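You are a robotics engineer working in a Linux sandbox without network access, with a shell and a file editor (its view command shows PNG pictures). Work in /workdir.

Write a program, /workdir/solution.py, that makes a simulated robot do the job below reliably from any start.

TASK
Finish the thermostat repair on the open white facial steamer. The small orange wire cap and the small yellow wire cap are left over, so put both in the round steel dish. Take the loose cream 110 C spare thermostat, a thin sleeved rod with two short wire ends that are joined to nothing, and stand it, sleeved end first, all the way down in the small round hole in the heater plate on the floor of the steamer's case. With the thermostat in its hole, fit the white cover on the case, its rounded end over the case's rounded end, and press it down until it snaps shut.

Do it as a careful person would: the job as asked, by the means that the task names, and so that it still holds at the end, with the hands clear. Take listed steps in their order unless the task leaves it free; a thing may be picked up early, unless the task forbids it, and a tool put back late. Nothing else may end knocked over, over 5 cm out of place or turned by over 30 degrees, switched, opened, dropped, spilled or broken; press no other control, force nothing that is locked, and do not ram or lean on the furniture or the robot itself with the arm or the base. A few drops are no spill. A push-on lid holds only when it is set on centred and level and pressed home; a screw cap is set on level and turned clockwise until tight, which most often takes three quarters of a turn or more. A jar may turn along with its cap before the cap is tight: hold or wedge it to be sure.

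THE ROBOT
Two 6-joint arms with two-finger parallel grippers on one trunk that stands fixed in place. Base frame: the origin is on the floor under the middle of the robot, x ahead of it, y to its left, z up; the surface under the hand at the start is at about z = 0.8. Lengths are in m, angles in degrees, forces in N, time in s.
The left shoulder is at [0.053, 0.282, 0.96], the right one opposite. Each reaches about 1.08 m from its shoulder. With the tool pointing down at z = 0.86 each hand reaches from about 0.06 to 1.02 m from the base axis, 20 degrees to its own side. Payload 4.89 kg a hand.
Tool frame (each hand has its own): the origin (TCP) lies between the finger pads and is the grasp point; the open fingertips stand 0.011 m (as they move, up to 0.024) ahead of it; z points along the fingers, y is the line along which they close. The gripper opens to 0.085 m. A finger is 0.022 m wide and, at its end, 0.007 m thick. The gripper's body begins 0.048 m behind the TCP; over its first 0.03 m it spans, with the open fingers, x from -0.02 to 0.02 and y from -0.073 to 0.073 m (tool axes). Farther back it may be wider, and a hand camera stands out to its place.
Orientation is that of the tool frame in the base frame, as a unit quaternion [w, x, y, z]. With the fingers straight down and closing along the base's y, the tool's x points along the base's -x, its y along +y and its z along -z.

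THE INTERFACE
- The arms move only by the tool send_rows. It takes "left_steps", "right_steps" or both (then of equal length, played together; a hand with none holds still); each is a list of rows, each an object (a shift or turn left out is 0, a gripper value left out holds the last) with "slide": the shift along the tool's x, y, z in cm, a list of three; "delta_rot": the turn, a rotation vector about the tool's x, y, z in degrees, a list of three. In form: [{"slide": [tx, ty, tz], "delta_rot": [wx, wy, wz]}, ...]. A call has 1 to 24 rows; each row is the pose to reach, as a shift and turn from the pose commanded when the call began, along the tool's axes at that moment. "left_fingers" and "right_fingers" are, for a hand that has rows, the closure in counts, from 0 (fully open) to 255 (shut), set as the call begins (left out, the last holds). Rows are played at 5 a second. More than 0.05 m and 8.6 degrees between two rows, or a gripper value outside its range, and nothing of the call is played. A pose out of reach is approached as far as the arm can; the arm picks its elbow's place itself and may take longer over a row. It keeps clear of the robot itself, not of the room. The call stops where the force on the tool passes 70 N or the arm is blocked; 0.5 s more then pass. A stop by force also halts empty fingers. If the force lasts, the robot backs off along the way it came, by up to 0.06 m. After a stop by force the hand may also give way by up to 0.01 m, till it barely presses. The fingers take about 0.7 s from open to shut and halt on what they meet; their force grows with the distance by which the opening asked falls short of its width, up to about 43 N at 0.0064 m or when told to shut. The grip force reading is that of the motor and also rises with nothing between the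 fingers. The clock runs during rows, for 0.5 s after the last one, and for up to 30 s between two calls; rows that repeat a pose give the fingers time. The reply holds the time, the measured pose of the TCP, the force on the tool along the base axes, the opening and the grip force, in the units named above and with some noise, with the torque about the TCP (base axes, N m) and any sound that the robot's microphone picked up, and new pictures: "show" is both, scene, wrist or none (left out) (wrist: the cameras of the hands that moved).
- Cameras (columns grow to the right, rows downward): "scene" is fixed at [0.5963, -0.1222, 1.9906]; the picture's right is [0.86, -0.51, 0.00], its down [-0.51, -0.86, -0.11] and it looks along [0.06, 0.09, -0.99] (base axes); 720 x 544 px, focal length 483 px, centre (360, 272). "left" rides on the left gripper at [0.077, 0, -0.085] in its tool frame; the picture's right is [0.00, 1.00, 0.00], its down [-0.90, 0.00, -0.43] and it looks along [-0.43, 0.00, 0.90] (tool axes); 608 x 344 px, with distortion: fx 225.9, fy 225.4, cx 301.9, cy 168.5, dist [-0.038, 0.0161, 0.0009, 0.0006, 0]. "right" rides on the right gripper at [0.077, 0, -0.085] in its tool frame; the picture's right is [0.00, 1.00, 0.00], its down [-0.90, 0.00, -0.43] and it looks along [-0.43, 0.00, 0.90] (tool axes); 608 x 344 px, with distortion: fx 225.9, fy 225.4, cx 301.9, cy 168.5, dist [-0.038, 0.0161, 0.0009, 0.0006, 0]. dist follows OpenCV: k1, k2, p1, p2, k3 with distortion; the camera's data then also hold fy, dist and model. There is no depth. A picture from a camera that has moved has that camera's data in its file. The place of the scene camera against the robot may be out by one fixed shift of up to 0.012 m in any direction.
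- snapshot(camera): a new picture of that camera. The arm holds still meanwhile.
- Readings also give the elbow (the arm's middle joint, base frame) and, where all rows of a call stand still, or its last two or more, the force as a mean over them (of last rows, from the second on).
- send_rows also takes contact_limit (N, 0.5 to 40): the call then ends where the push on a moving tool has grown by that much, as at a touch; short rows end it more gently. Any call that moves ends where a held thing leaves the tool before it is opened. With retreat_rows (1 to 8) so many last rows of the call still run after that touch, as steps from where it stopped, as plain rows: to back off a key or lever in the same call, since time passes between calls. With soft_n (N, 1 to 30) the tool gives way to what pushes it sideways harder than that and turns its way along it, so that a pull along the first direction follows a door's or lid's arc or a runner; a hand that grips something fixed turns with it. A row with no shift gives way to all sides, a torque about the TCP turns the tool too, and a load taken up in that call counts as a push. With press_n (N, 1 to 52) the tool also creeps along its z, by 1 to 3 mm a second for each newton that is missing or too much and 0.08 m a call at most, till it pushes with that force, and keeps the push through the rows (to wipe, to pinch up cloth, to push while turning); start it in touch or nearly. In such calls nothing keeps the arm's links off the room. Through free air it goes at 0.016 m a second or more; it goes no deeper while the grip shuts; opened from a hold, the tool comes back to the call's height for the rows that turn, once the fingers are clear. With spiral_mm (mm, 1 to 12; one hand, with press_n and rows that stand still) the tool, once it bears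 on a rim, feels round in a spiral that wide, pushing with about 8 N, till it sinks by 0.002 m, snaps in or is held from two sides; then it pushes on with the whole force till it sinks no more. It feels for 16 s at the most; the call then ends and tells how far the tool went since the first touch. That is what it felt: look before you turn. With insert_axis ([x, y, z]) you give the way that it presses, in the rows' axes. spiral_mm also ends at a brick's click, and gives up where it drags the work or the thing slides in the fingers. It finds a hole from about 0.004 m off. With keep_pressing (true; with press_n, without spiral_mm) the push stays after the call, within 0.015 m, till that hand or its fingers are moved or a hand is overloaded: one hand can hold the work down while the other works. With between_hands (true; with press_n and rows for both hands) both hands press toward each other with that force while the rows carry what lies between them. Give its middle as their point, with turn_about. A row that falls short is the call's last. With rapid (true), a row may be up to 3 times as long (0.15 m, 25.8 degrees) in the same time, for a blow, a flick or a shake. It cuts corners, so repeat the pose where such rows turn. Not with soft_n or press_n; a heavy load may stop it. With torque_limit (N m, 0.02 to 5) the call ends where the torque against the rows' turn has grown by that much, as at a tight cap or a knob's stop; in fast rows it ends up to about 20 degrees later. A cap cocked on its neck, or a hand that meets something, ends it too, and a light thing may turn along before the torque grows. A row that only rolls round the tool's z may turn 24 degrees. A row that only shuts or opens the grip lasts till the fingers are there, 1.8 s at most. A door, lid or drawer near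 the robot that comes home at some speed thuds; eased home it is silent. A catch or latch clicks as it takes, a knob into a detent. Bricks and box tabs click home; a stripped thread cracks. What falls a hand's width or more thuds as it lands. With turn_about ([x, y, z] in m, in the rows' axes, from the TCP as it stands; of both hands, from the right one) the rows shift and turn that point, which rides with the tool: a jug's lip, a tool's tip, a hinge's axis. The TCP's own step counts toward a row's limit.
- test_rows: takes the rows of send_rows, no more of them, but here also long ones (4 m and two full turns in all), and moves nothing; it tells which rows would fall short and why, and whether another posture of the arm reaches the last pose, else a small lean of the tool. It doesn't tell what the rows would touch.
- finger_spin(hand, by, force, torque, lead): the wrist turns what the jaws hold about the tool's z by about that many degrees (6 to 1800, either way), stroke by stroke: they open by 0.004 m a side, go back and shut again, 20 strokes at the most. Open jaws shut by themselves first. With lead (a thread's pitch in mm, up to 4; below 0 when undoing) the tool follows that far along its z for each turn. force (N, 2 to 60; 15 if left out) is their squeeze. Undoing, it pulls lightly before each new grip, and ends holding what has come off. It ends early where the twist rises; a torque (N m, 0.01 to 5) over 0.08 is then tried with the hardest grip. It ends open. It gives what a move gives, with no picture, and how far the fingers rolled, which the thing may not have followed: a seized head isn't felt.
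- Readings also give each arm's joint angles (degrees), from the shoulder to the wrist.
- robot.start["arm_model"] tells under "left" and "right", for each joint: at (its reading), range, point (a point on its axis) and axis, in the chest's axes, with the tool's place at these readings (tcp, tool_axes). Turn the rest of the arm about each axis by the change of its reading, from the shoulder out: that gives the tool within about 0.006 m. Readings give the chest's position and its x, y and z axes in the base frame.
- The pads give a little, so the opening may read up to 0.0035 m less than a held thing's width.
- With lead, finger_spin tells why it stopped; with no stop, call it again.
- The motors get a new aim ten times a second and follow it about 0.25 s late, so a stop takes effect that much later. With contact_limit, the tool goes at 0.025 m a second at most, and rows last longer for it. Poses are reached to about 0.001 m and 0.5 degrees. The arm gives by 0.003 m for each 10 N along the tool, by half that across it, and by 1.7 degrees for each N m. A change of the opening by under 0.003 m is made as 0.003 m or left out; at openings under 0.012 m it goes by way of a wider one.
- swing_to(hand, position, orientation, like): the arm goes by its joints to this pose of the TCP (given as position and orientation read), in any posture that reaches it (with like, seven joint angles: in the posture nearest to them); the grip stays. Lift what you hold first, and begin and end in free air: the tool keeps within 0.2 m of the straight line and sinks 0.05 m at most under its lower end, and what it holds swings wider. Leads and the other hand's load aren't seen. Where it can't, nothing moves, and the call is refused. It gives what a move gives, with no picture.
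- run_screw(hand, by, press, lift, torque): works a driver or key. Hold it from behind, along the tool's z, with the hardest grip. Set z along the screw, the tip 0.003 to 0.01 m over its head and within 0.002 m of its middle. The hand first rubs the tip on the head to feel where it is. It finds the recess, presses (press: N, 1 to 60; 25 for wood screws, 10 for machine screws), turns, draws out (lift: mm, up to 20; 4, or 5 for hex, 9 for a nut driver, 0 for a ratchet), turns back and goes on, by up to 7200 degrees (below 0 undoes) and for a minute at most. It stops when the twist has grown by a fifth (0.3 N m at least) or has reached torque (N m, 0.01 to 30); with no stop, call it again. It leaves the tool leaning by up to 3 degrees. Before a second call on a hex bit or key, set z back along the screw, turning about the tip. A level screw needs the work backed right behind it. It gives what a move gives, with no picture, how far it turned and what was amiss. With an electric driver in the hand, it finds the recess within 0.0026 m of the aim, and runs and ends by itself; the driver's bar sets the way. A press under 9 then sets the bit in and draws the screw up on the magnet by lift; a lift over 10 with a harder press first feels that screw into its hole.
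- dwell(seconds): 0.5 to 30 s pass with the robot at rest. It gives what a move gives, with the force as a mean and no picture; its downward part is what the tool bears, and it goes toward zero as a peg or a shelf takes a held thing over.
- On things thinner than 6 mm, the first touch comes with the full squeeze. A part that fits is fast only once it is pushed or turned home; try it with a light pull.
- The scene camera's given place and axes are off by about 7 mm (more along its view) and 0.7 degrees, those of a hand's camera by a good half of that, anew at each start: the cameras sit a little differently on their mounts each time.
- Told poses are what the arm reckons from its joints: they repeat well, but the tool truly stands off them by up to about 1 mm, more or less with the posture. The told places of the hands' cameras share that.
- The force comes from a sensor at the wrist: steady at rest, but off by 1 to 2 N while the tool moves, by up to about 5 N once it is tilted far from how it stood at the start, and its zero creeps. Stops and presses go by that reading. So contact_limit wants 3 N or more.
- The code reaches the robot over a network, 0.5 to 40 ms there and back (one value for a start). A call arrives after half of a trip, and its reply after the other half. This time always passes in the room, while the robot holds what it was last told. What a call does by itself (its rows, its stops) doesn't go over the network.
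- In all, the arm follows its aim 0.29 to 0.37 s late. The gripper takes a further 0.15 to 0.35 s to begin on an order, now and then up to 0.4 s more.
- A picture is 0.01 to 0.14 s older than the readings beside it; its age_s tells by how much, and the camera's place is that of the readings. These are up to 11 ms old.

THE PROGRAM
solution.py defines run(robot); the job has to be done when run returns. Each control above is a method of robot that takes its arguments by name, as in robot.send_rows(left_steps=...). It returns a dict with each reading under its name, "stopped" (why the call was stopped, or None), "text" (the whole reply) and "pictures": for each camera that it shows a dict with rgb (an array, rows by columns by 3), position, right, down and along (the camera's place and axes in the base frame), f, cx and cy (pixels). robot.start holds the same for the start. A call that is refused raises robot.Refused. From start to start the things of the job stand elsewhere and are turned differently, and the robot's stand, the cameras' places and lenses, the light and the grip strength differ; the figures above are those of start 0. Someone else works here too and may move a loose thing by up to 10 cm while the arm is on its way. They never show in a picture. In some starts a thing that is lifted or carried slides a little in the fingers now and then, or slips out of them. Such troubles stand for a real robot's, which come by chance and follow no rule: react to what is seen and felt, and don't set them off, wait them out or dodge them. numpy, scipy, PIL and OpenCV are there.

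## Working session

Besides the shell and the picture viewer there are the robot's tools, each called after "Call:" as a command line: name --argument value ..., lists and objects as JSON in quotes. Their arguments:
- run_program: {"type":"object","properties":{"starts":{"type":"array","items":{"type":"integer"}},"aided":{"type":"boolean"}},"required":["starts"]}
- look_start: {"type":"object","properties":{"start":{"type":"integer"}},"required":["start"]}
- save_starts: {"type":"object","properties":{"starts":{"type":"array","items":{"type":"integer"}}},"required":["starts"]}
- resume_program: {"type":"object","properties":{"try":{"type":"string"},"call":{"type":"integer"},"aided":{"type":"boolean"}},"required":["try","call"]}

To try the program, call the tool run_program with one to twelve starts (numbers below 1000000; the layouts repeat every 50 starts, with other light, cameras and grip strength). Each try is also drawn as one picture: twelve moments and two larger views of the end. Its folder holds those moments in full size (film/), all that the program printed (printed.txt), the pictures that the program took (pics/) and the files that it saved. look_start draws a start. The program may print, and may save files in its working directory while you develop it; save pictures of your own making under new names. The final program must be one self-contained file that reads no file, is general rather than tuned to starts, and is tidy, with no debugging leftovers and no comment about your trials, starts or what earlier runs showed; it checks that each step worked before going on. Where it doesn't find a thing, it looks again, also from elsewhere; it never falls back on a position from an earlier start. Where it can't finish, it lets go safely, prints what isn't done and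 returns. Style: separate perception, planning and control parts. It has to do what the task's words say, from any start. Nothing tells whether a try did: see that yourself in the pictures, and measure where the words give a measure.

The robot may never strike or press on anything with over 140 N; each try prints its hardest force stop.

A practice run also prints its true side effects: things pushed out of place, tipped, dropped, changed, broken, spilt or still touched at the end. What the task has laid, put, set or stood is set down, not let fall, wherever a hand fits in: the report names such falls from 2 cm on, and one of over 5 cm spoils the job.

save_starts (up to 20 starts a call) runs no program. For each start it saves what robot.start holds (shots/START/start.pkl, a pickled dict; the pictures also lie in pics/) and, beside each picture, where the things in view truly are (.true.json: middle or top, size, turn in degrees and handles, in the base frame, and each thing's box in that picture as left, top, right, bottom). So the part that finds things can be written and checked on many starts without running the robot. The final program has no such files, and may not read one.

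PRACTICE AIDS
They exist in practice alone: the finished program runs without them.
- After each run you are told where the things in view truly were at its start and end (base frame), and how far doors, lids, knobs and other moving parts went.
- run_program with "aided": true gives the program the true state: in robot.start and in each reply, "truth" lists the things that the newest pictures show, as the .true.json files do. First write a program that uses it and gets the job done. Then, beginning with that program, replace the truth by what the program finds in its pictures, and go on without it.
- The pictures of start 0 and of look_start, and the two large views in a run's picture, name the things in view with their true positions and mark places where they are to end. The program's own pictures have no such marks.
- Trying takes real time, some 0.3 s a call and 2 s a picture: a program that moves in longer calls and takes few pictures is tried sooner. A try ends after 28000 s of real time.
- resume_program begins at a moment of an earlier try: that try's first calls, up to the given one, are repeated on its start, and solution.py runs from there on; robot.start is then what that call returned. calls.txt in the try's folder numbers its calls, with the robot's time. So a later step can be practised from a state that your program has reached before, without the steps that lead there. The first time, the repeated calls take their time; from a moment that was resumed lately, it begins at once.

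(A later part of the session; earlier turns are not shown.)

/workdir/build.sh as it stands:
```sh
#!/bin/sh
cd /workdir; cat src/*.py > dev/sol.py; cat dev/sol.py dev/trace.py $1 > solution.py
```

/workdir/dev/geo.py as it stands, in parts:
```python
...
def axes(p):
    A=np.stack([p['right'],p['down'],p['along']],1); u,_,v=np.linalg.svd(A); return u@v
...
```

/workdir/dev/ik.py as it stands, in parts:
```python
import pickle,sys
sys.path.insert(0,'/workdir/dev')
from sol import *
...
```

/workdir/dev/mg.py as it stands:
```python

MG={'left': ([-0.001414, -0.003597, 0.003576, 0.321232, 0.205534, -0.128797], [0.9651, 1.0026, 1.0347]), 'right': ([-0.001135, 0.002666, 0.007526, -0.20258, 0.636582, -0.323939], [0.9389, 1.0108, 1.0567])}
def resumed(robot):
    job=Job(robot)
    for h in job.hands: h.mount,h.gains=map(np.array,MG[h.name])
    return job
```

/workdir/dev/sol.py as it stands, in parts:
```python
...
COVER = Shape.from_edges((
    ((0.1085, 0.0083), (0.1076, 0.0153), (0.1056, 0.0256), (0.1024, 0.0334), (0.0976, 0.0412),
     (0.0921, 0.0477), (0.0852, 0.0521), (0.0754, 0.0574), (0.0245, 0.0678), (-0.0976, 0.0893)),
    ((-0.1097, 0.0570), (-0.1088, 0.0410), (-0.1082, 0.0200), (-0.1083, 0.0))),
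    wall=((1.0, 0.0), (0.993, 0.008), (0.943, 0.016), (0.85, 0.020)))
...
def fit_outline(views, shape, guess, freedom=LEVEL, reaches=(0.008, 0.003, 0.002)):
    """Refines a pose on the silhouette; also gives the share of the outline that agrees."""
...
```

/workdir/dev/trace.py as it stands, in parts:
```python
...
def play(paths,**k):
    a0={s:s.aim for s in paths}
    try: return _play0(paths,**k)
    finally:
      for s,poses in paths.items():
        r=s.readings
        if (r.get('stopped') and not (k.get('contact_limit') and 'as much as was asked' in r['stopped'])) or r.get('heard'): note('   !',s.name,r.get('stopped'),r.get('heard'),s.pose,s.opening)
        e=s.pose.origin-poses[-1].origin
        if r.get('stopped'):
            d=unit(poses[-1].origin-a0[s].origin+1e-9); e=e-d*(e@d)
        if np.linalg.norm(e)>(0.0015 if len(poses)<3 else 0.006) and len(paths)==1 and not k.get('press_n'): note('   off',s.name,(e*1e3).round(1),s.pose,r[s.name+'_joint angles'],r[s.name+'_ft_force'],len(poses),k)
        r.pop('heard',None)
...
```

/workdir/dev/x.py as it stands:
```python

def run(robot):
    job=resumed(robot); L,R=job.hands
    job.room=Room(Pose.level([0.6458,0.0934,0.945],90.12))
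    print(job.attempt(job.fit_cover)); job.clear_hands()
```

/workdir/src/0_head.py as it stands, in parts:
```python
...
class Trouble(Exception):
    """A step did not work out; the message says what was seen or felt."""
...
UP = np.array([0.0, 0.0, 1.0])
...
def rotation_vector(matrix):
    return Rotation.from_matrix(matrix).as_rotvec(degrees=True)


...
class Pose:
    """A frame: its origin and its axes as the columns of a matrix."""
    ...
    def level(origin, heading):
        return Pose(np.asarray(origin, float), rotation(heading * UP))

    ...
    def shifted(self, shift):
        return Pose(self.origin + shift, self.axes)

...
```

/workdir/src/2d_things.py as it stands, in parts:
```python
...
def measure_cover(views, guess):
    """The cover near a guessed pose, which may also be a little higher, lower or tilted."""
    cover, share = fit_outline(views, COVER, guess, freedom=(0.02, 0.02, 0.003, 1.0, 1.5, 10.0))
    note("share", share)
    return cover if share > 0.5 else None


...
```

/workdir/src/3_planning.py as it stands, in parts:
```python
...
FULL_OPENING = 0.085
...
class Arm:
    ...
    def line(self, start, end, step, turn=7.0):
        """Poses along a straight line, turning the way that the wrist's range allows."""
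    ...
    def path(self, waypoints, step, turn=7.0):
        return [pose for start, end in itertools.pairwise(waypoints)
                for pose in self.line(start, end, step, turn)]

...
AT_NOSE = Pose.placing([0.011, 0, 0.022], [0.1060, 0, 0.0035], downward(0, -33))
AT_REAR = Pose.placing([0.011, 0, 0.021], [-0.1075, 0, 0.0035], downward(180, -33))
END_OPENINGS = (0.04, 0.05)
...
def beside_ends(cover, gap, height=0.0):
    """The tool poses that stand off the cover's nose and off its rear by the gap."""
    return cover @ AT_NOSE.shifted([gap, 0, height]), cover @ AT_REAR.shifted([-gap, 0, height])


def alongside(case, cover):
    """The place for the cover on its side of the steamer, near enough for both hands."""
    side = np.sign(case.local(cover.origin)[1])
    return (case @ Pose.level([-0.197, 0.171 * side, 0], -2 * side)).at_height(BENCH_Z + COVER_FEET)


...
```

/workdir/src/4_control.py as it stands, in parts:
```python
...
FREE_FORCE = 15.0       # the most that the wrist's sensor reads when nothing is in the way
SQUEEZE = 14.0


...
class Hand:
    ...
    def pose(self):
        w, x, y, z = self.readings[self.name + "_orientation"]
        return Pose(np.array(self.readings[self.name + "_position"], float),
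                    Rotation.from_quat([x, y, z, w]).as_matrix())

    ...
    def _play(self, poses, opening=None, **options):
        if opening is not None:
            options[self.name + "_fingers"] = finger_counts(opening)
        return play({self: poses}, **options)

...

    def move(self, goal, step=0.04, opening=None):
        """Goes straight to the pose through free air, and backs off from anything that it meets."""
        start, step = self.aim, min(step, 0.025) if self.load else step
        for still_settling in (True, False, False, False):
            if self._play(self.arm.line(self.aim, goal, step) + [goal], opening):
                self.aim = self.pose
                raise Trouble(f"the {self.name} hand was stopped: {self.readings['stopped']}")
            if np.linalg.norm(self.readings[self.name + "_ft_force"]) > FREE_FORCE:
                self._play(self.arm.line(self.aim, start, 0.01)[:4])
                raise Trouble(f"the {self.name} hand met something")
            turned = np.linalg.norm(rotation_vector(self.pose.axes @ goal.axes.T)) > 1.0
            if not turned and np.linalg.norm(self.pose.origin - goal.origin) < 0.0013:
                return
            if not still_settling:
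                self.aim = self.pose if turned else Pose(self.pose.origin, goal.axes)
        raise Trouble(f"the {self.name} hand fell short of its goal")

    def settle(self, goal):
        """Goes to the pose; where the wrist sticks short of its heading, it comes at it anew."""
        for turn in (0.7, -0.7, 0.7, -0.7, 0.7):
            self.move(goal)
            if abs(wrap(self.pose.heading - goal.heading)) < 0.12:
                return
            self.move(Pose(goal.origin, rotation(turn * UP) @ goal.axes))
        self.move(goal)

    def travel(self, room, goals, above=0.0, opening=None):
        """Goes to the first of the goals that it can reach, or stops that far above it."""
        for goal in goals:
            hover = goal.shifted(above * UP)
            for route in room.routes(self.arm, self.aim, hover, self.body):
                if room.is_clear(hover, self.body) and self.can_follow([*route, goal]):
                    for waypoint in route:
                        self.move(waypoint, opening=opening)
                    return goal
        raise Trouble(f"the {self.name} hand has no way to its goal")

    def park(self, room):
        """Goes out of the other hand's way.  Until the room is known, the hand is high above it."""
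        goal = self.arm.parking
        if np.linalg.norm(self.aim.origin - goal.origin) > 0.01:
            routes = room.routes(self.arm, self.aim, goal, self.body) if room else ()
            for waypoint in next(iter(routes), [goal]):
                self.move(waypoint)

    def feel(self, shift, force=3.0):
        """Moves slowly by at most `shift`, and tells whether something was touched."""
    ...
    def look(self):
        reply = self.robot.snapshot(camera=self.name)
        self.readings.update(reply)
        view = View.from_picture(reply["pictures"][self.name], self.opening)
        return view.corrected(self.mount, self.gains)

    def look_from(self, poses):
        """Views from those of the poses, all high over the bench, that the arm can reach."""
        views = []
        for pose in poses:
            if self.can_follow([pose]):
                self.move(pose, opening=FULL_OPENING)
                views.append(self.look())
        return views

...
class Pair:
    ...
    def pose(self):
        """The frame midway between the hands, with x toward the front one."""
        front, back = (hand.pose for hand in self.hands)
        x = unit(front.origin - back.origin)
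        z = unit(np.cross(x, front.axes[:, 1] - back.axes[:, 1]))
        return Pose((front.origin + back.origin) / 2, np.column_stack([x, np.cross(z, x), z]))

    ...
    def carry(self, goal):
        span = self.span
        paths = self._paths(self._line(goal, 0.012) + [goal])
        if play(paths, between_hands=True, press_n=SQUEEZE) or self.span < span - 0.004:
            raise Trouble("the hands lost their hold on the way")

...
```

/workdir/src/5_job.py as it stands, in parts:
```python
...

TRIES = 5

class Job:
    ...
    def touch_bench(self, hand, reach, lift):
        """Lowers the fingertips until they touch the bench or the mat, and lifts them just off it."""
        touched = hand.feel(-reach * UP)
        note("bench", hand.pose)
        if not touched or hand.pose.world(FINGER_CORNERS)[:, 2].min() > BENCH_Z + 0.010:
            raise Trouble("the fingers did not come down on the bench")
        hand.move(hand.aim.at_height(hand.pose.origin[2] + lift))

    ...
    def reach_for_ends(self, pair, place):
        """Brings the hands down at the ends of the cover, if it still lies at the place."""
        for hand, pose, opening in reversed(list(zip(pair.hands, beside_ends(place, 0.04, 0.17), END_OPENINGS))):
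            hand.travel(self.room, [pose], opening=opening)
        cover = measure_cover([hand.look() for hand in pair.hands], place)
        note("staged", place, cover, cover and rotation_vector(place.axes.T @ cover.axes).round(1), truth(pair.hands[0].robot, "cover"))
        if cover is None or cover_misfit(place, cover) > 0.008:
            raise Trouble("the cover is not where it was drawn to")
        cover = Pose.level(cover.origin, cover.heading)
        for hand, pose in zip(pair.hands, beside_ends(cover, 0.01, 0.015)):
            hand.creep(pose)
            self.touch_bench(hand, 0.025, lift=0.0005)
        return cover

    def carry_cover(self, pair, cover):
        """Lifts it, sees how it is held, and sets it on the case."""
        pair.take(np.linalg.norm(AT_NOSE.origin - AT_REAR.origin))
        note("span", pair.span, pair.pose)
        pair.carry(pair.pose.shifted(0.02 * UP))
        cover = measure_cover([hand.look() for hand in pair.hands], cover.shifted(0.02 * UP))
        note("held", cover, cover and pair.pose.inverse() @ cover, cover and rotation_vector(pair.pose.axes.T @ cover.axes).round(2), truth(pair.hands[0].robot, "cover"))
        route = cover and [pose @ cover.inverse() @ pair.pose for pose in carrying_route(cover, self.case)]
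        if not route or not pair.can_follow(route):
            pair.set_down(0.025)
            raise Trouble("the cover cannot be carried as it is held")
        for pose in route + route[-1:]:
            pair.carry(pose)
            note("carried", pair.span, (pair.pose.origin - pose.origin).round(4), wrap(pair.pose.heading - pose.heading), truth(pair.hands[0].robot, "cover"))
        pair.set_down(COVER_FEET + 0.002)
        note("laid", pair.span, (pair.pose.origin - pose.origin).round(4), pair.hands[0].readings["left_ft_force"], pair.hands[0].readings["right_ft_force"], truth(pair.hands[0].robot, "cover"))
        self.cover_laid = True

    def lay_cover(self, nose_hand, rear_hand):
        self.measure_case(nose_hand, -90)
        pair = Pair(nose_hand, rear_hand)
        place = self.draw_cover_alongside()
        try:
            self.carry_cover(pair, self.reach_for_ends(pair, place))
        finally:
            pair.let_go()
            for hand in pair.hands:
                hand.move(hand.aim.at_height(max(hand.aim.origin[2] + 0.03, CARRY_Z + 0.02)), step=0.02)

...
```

```bash
cd /workdir; grep -v ' off ' runs/034_start4/printed.txt | cut -c1-260 | head -50; grep ' off ' runs/034_start4/printed.txt | cut -c1-200 | head -30
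```

```text
[289 p0] close steamer [0.6449, 0.0934, 0.945] h89.99
[337 p10] found cover [0.8546, -0.3269, 0.809] h97.90
[344 p11] close cover [0.8535, -0.3268, 0.809] h98.12
[356 p11] bench [0.8363, -0.2034, 0.8245] h98.11
[360 p11] gripped [0.8373, -0.2117, 0.825] h98.11 0.0100
[364 p11]    ! right stopped in row 5 (right hand): the held thing left the tool; the commanded pose is now the measured one None [0.8189, -0.1886, 0.8315] h92.11 0.0000
Trouble: the right hand was stopped: stopped in row 5 (right hand): the held thing left the tool; the commanded pose is now the measured one.
[385 p12] close steamer [0.6449, 0.0936, 0.945] h90.00
[430 p22] found cover [0.8271, -0.3249, 0.809] h92.85
[438 p23] close cover [0.8259, -0.3247, 0.809] h92.91
[448 p23] bench [0.8192, -0.2003, 0.8245] h93.00
[453 p23] gripped [0.8204, -0.2095, 0.8249] h93.00 0.0100
[469 p23] slid [0.8114, 0.0143, 0.8303] h92.11 0.0100
Trouble: the right hand has no way to its goal.
[499 p24] close steamer [0.6447, 0.0935, 0.945] h90.03
[542 p34] found cover [0.8187, -0.1043, 0.809] h91.42
[550 p35] close cover [0.8163, -0.1037, 0.809] h91.41
Trouble: the right hand has no way to its goal.
[575 p36] close steamer [0.6449, 0.0935, 0.945] h90.01
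[575 p36] found cover [0.8187, -0.1043, 0.809] h91.42
[591 p37] close cover [0.8164, -0.1038, 0.809] h91.41
Trouble: the right hand has no way to its goal.
[612 p38] close steamer [0.6449, 0.0935, 0.945] h90.01
[612 p38] found cover [0.8187, -0.1043, 0.809] h91.42
[628 p39] close cover [0.8163, -0.1036, 0.809] h91.40
Trouble: the right hand has no way to its goal.
False
[278 p-1]    off right [ 1.1 -1.3 -0.1] [0.7837, -0.2045, 1.1499] h98.27 [6.4, 38.0, 0.0, 37.8, 76.2, 90.2, 88.2] [0.1, 0.1, 0.3] 2 {}
[287 p-1]    off left [-2.4 -1.5 -0.4] [0.6742, 0.092, 1.1498] h-179.89 [17.0, 27.3, 0.0, 54.7, 82.1, 90.0, 17.2] [-0.6, 0.6, 0.4] 2 {'left_fingers': 0}
[295 p0]    off left [1.9 1.2 0.6] [0.3619, 0.5612, 1.1506] h179.66 [-48.9, -25.6, 0.0, 108.4, 82.7, 89.9, -49.2] [0.5, -0.5, 0.4] 2 {}
[312 p4]    off left [ 0.9 -1.4  0.2] [0.6209, 0.4186, 1.1602] h179.77 [-13.8, 7.2, 0.0, 79.8, 87.0, 89.8, -13.9] [0.3, -0.1, -0.4] 2 {'left_fingers': 0}
[316 p5]    off left [ 0.7  1.4 -0.2] [0.3607, 0.5614, 1.1498] h179.77 [-48.9, -25.7, 0.0, 108.5, 82.8, 90.0, -49.1] [-0.5, 0.3, 1.0] 2 {}
[317 p5]    off left [ 0.7  1.4 -0.2] [0.3607, 0.5614, 1.1498] h179.77 [-48.9, -25.7, 0.0, 108.5, 82.8, 90.0, -49.1] [-0.4, 0.5, 0.6] 2 {}
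[323 p6]    off right [0.3 0.  1.5] [0.4203, -0.22, 1.1615] h-179.77 [10.0, -13.6, 0.0, 99.1, 85.2, 89.9, 9.8] [0.0, -0.4, -0.1] 2 {'right_fingers': 0}
[335 p10]    off right [ 0.5  0.4 -1.4] [0.3605, -0.5596, 1.1586] h-179.77 [-48.8, -25.6, 0.0, 107.1, 81.3, 90.0, -49.0] [0.1, 0.4, 0.3] 2 {}
[351 p11]    off right [-1.7  0.2  0.2] [0.8343, -0.2039, 0.8642] h98.11 [5.9, 49.5, 0.0, 59.9, 109.2, 89.7, 87.9] [0.3, 0.4, 0.3] 2 {'right_fingers': 189}
[352 p11]    off right [-1.7  0.2  0.3] [0.8343, -0.2039, 0.8643] h98.11 [5.9, 49.5, 0.0, 59.9, 109.2, 89.7, 87.9] [0.2, 0.3, 0.5] 2 {'right_fingers': 189}
[371 p11]    off right [-0.1 -2.4 -0.9] [0.7795, -0.1912, 1.1491] h92.11 [6.7, 37.7, 0.0, 38.3, 76.2, 87.7, 94.6] [0.0, 0.2, 0.6] 2 {}
[377 p11]    off right [ 1.  -1.2 -2.1] [0.361, -0.5612, 1.1479] h-179.77 [-49.0, -25.5, 0.0, 108.6, 82.6, 89.8, -49.2] [0.2, 0.6, 0.4] 2 {}
[383 p11]    off left [-1.8 -1.7 -0.1] [0.6739, 0.0917, 1.1499] h179.77 [17.0, 27.4, 0.0, 54.5, 81.8, 90.1, 16.9] [-0.1, 0.4, 0.5] 2 {'left_fingers': 0}
[391 p12]    off left [ 2.1  0.7 -0.2] [0.3621, 0.5607, 1.1498] h179.77 [-48.7, -25.6, 0.0, 108.5, 82.8, 90.0, -48.8] [-0.1, -0.8, 0.2] 2 {}
[415 p18]    off right [-0.9 -0.3  2.1] [0.4191, -0.2203, 1.1621] h180.00 [9.8, -14.1, 0.0, 99.4, 85.4, 89.6, 9.9] [-0.1, -0.2, 0.5] 2 {'right_fingers': 0}
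[466 p23]    off right [-0.1 -0.9  1.4] [0.8117, 0.0131, 0.8333] h91.94 [20.5, 61.0, 0.0, 42.5, 104.2, 87.8, 108.4] [0.0, -0.3, -0.3] 2 {}
[467 p23]    off right [-0.1 -0.9  1.4] [0.8117, 0.0131, 0.8333] h92.11 [20.5, 61.0, 0.0, 42.6, 104.2, 87.8, 108.4] [0.2, -0.5, -0.1] 2 {}
[485 p23]    off right [-0.1 -1.3 -1.6] [0.7798, -0.0967, 1.1484] h92.11 [14.3, 47.3, 0.0, 21.4, 68.7, 89.7, 102.2] [0.6, 0.2, -0.2] 2 {}
[491 p23]    off right [ 1.5 -0.9 -1.3] [0.3615, -0.5609, 1.1487] h-179.77 [-48.9, -25.7, 0.0, 108.6, 82.8, 89.8, -49.2] [0.7, 0.3, 0.2] 2 {}
[496 p23]    off left [-0.5 -0.6  1.9] [0.6752, 0.093, 1.1519] h180.00 [16.9, 27.4, 0.0, 54.4, 81.8, 90.1, 16.9] [-0.3, 0.5, 0.2] 2 {'left_fingers': 0}
[508 p24]    off left [ 0.2  0.7 -1.4] [0.4002, 0.4507, 1.1586] h139.98 [-21.8, -19.6, 0.0, 103.1, 78.9, 98.6, -61.4] [0.1, 0.6, 0.4] 2 {'left_fingers': 0}
[540 p34]    off right [ 0.9  0.3 -2. ] [0.3609, -0.5597, 1.158] h-179.66 [-49.0, -25.8, 0.0, 107.4, 81.5, 89.7, -49.3] [0.5, 0.5, -0.2] 2 {}
[548 p34]    off right [-1.2  0.9  3.1] [0.8113, -0.1069, 1.1531] h-178.53 [13.1, 43.8, 0.0, 29.6, 81.4, 89.7, 11.4] [-0.2, 0.3, 0.0] 2 {'right_fingers': 0}
[556 p35]    off right [-0.2  1.4 -0.6] [0.8386, -0.1167, 0.9934] h-178.53 [11.9, 45.2, 0.0, 50.7, 103.9, 89.6, 10.3] [-0.2, 0.4, 0.0] 2 {}
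[561 p35]    off right [ 0.2 -1.7  0.1] [0.8127, -0.1198, 1.1501] h-178.53 [12.1, 42.7, 0.0, 32.0, 82.7, 89.6, 10.5] [-0.2, 0.2, 0.4] 2 {}
[567 p35]    off right [ 1.3 -0.3 -2.1] [0.3613, -0.5603, 1.1479] h-179.66 [-48.9, -25.8, 0.0, 108.9, 82.9, 89.8, -49.2] [0.2, 0.5, 0.0] 2 {}
[573 p35]    off left [-0.6 -0.7  1.4] [0.6749, 0.0928, 1.1514] h-179.77 [16.9, 27.3, 0.0, 54.6, 82.0, 90.1, 17.1] [-0.3, -0.3, 0.6] 2 {'left_fingers': 0}
[582 p36]    off left [ 0.9 -0.1 -1.7] [0.3609, 0.5599, 1.1483] h-179.77 [-48.9, -26.0, 0.0, 108.9, 83.0, 89.8, -48.8] [-0.3, -0.2, 0.3] 2 {}
[588 p36]    off right [-1.3  0.7  2.1] [0.8114, -0.1071, 1.1521] h-178.40 [13.1, 43.6, 0.0, 30.0, 81.7, 89.8, 11.4] [-0.1, 0.9, 0.2] 2 {'right_fingers': 0}
[604 p37]    off right [ 1.  -1.2 -1.7] [0.361, -0.5612, 1.1483] h-179.89 [-49.0, -25.7, 0.0, 108.7, 82.8, 89.9, -49.1] [0.2, 0.4, 0.2] 2 {}
```

View /workdir/runs/034_start4/film.png

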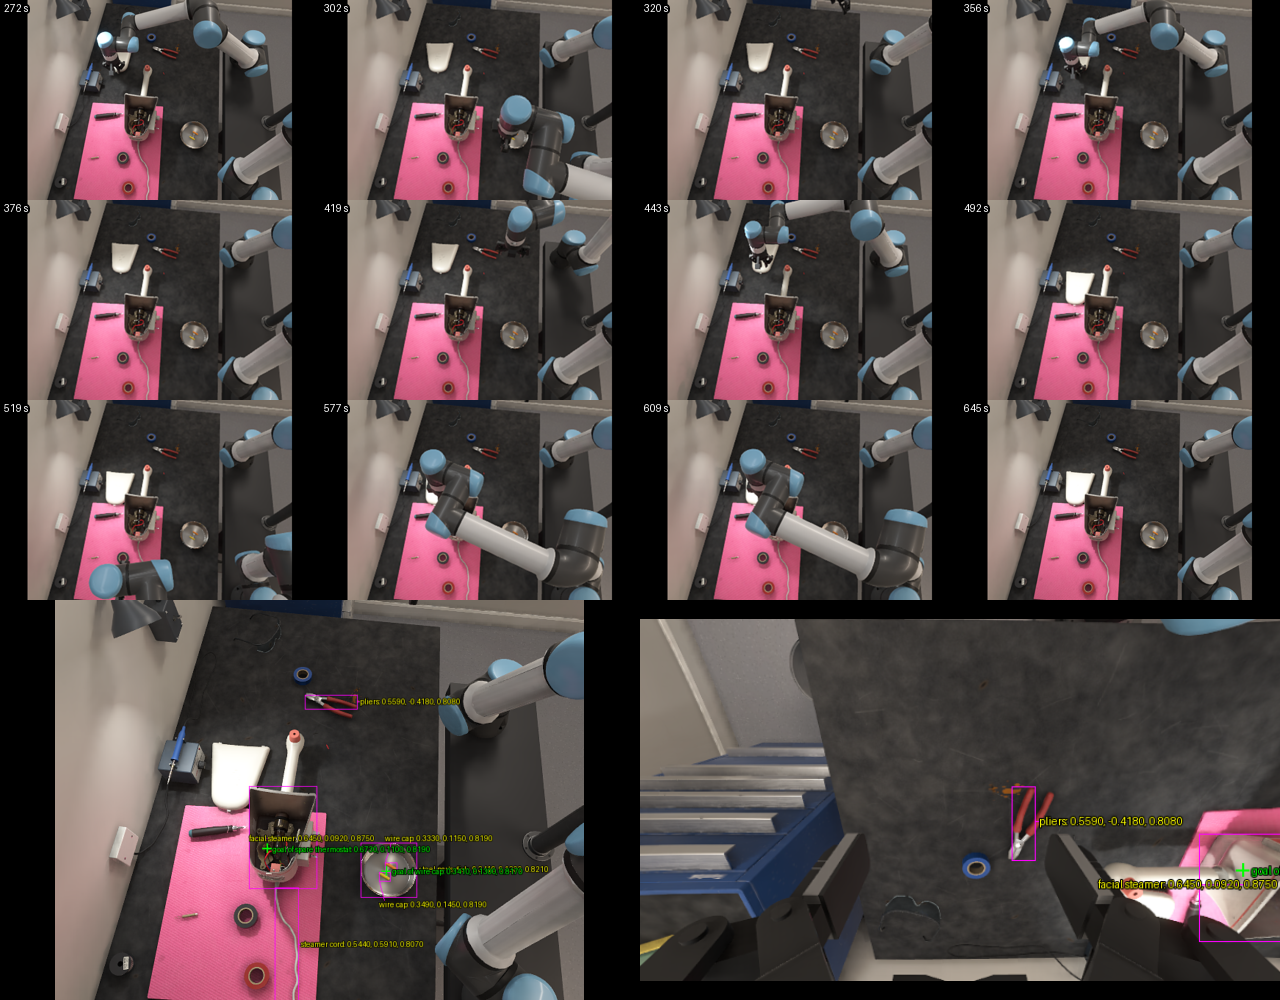

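```bash
cd /workdir && cat > dev/ed.py <<'EOF'
def sub(f,a,b,n=1):
    f='/workdir/src/'+f
    s=open(f).read(); assert s.count(a)>=1,(f,a); open(f,'w').write(s.replace(a,b,n))
def between(f,a,b,new):
    f='/workdir/src/'+f
    s=open(f).read(); i=s.index(a); j=s.index(b,i) if b else len(s); open(f,'w').write(s[:i]+new+s[j:])
EOF
python3 - <<'EOF'
import sys; sys.path.insert(0,'/workdir/dev')
from ed import *
sub('3_planning.py','''def alongside(case, cover):''','''def above_ends(cover):
    """Tool poses that look at the ends: the one at the nose is higher than the steamer."""
    return beside_ends(cover, 0.04, 0.17)[0], beside_ends(cover, 0.03, 0.10)[1]


def alongside(case, cover):''')
sub('5_job.py','''        for hand, pose, opening in reversed(list(zip(pair.hands, beside_ends(place, 0.04, 0.17), END_OPENINGS))):
''','''        for hand, pose, opening in list(zip(pair.hands, above_ends(place), END_OPENINGS))[::-1]:
''')
between('4_control.py','    def move(self, goal','    def settle(','''    def move(self, goal, step=0.04, opening=None, within=0.0013):
        """Goes straight to the pose through free air, and backs off from anything that it meets."""
        start, step = self.aim, min(step, 0.025) if self.load else step
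        for still_settling in (True, False, False, False):
            if self._play(self.arm.line(self.aim, goal, step) + [goal], opening):
                self.aim = self.pose
                raise Trouble(f"the {self.name} hand was stopped: {self.readings['stopped']}")
            if np.linalg.norm(self.readings[self.name + "_ft_force"]) > FREE_FORCE:
                self._play(self.arm.line(self.aim, start, 0.01)[:4])
                raise Trouble(f"the {self.name} hand met something")
            miss = np.linalg.norm(self.pose.origin - goal.origin)
            turned = np.linalg.norm(rotation_vector(self.pose.axes @ goal.axes.T)) > 1.0
            if miss < within and not turned:
                return
            if not still_settling:
                self.aim = self.pose if turned else Pose(self.pose.origin, goal.axes)
        if miss > within + 0.002:
            raise Trouble(f"the {self.name} hand fell short of its goal")

''')
sub('4_control.py','''                        self.move(waypoint, opening=opening)
''','''                        self.move(waypoint, opening=opening, within=ROUGHLY)
                    if above:
                        self.move(hover)
''')
sub('4_control.py','''                self.move(waypoint)

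''','''                self.move(waypoint, within=ROUGHLY)

''')
sub('4_control.py','self.move(pose, opening=FULL_OPENING)','self.move(pose, opening=FULL_OPENING, within=ROUGHLY)')
sub('4_control.py','SQUEEZE = 14.0\n','ROUGHLY = 0.005         # how near is near enough in free air\nSQUEEZE = 14.0\n')
sub('5_job.py','TRIES = 5','TRIES = 8')
EOF
sed -i 's/(0.0015 if len(poses)<3 else 0.006)/(0.003 if len(poses)<3 else 0.008)/' dev/trace.py
./build.sh "dev/mg.py dev/x.py"
```

```text
(no output)
```

Call:
resume_program --try "021_start4" --call 211 --aided true

```text
start 4: the program ran to its end; ended at 450 s after 133 calls; force stops 0; side effects: none; picture: runs/035_start4/film.png
truly, at the start (base frame, m): wire cap middle [0.894, 0.416, 0.81], turned 96.0 degrees; steel parts dish middle [0.341, 0.13, 0.821], turned 152.0 degrees; wire cap middle [0.902, 0.377, 0.81], turned 79.0 degrees; spare thermostat middle [0.401, -0.05, 0.804], turned 90.0 degrees; heater hole top [0.673, 0.11, 0.819], turned -90.0 degrees; facial steamer middle [0.645, 0.092, 0.875], turned -90.0 degrees; white switch lead middle [0.605, 0.163, 0.9]; steamer power switch middle [0.542, 0.131, 0.884], turned to -25.0 degrees (shut -25.0, open 25.0); red wire middle [0.646, 0.14, 0.884]; blue wire middle [0.661, 0.164, 0.871]; heat knob middle [0.546, 0.076, 0.889], turned to 35.0 degrees (shut -35.0, open 35.0); heater wire middle [0.663, 0.148, 0.857]; insulating tape middle [0.65, 0.435, 0.814], turned 50.0 degrees; thermostat lead middle [0.599, 0.12, 0.842]; red wire splice middle [0.655, 0.102, 0.882], turned 106.0 degrees; thermostat lead middle [0.614, 0.096, 0.861]
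truly, at the end (base frame, m): wire cap middle [0.333, 0.115, 0.819], turned 64.0 degrees; steel parts dish middle [0.341, 0.13, 0.821], turned 152.0 degrees; wire cap middle [0.349, 0.145, 0.819], turned 64.0 degrees; facial steamer middle [0.646, 0.092, 0.875], turned -90.0 degrees; steamer cord middle [0.544, 0.591, 0.807]; pliers middle [0.559, -0.418, 0.808], turned -15.0 degrees; blackened fuse middle [0.62, 0.57, 0.803], turned -11.0 degrees
truly, parts that move: steamer power switch turns from -25 (shut) to 25 (open) degrees: -25 at the start, -25 to -25 on the way, -25 at the end; heat knob turns from -35 (shut) to 35 (open) degrees: 35 at the start, 35 to 35 on the way, 35 at the end; soldering station dial turns from 0 (shut) to 270 (open) degrees: 0 at the start, 0 to 0 on the way, 0 at the end; steam nozzle turns from 0 (shut) to 90 (open) degrees: 0 at the start, 0 to 0 on the way, 0 at the end; work lamp switch turns from -25 (shut) to 25 (open) degrees: 25 at the start, 25 to 25 on the way, 25 at the end; arm set screw turns from 0 (shut) to 540 (open) degrees: 0 at the start, 0 to 0 on the way, 0 at the end; rear strap screw turns from 0 (shut) to 540 (open) degrees: 0 at the start, 0 to 0 on the way, 0 at the end; front strap screw turns from 0 (shut) to 540 (open) degrees: 0 at the start, 0 to 0 on the way, 0 at the end
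[285 p0] close steamer [0.645, 0.0934, 0.945] h89.97
[321 p10] found cover [0.8545, -0.3267, 0.809] h97.89
[328 p11] close cover [0.8536, -0.3265, 0.809] h98.11
[339 p11] bench [0.8368, -0.2037, 0.8248] h98.11
[343 p11] gripped [0.8376, -0.2114, 0.8249] h98.11 0.0100
[358 p11] slid [0.8124, 0.0138, 0.8304] h91.94 0.0100
[374 p13] share 0.9375
[374 p13] staged [0.8159, -0.1037, 0.809] h91.97 [0.8152, -0.1047, 0.8124] h91.40 [-3.3 -1.2 -0.6] [([0.815, -0.107, 0.819], -88.0, 1, [0.8, 0.837])]
[383 p13] bench [0.8103, 0.03, 0.8294] h-88.66
[392 p13] bench [0.8197, -0.2439, 0.8241] h91.62
[398 p13] span 0.2546 [0.8158, -0.1052, 0.8278] h91.26
[399 p15] share 1.0000
[399 p15] held [0.8152, -0.1018, 0.8298] h91.31 [0.0028, 0.0003, -0.0177] h-0.06 [-2.38 -0.44 -0.07] [([0.816, -0.103, 0.838], -89.0, 1, [0.82, 0.855])]
[403 p15] carried 0.2544 [ 0.     -0.      0.0004] -0.1110 [([0.815, -0.073, 0.982], -89.0, 1, [0.965, 1.0])]
[408 p15] carried 0.2547 [-0.0002  0.0003 -0.0002] -0.1441 [([0.646, 0.093, 0.982], -90.0, 3, [0.961, 1.003])]
[409 p15] carried 0.2542 [-0.     -0.0001  0.0001] 0.0361 [([0.646, 0.092, 0.966], -90.0, 3, [0.945, 0.986])]
[410 p15] carried 0.2541 [ 0.0002  0.0002 -0.    ] 0.0812 [([0.646, 0.093, 0.966], -90.0, 3, [0.945, 0.987])]
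[412 p15] laid 0.2554 [ 0.0003 -0.0001 -0.0082] [-1.9, 3.1, 0.5] [0.9, -2.0, 0.1] [([0.645, 0.093, 0.955], -90.0, 0, [0.939, 0.971])]
[431 p16] dark 0.0000
[431 p16] seat [0.0009, 0.0002, 0.003] h-0.20 0.0014 [([0.645, 0.093, 0.953], -90.0, 0, [0.937, 0.969])]
[437 p16] top -0.0002
[442 p16]    ! left None snap [0.6457, 0.0804, 0.992] h-179.89 0.0000
[443 p16]    off left [  0.2  -0.1 -20.9] [0.6452, 0.0803, 1.0116] h-180.00 [18.9, 25.6, 0.0, 77.6, 102.8, 90.5, 18.9] [-0.9, -0.2, -0.5] 4 {}
[444 p16]    off left [  0.3  -0.2 -20.8] [0.6453, 0.0802, 1.0117] h-180.00 [18.9, 25.6, 0.0, 77.6, 102.8, 90.5, 18.9] [-0.6, -0.3, -0.4] 2 {}
True
```

```bash
cd /workdir && python3 - <<'EOF'
import sys; sys.path.insert(0,'/workdir/dev')
from ed import *
sub('2d_things.py','''"""The cover near a guessed pose, which may also be a little higher, lower or tilted."""
    cover, share = fit_outline(views, COVER, guess, freedom=(0.02, 0.02, 0.003, 1.0, 1.5, 10.0))''','''"""The cover near a guessed pose; either of its ends may also be a little higher or lower."""
    cover, share = fit_outline(views, COVER, guess, freedom=(0.02, 0.02, 0.003, 1e-3, 0.5, 10.0))''')
sub('5_job.py','''        pair.carry(pair.pose.shifted(0.02 * UP))
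        cover = measure_cover([hand.look() for hand in pair.hands], cover.shifted(0.02 * UP))
''','''        pair.carry(pair.pose.shifted(0.02 * UP))
        expected = pair.pose @ Pose.level(-(AT_NOSE.origin + AT_REAR.origin) / 2, 0)
        cover = measure_cover([hand.look() for hand in pair.hands], expected)
''')
sub('5_job.py','def carry_cover(self, pair, cover):','def carry_cover(self, pair):')
sub('5_job.py','''            self.touch_bench(hand, 0.025, lift=0.0005)
        return cover
''','''            self.touch_bench(hand, 0.025, lift=0.0005)
''')
sub('5_job.py','''            self.carry_cover(pair, self.reach_for_ends(pair, place))
''','''            self.reach_for_ends(pair, place)
            self.carry_cover(pair)
''')
EOF
./build.sh
```

```text
(no output)
```

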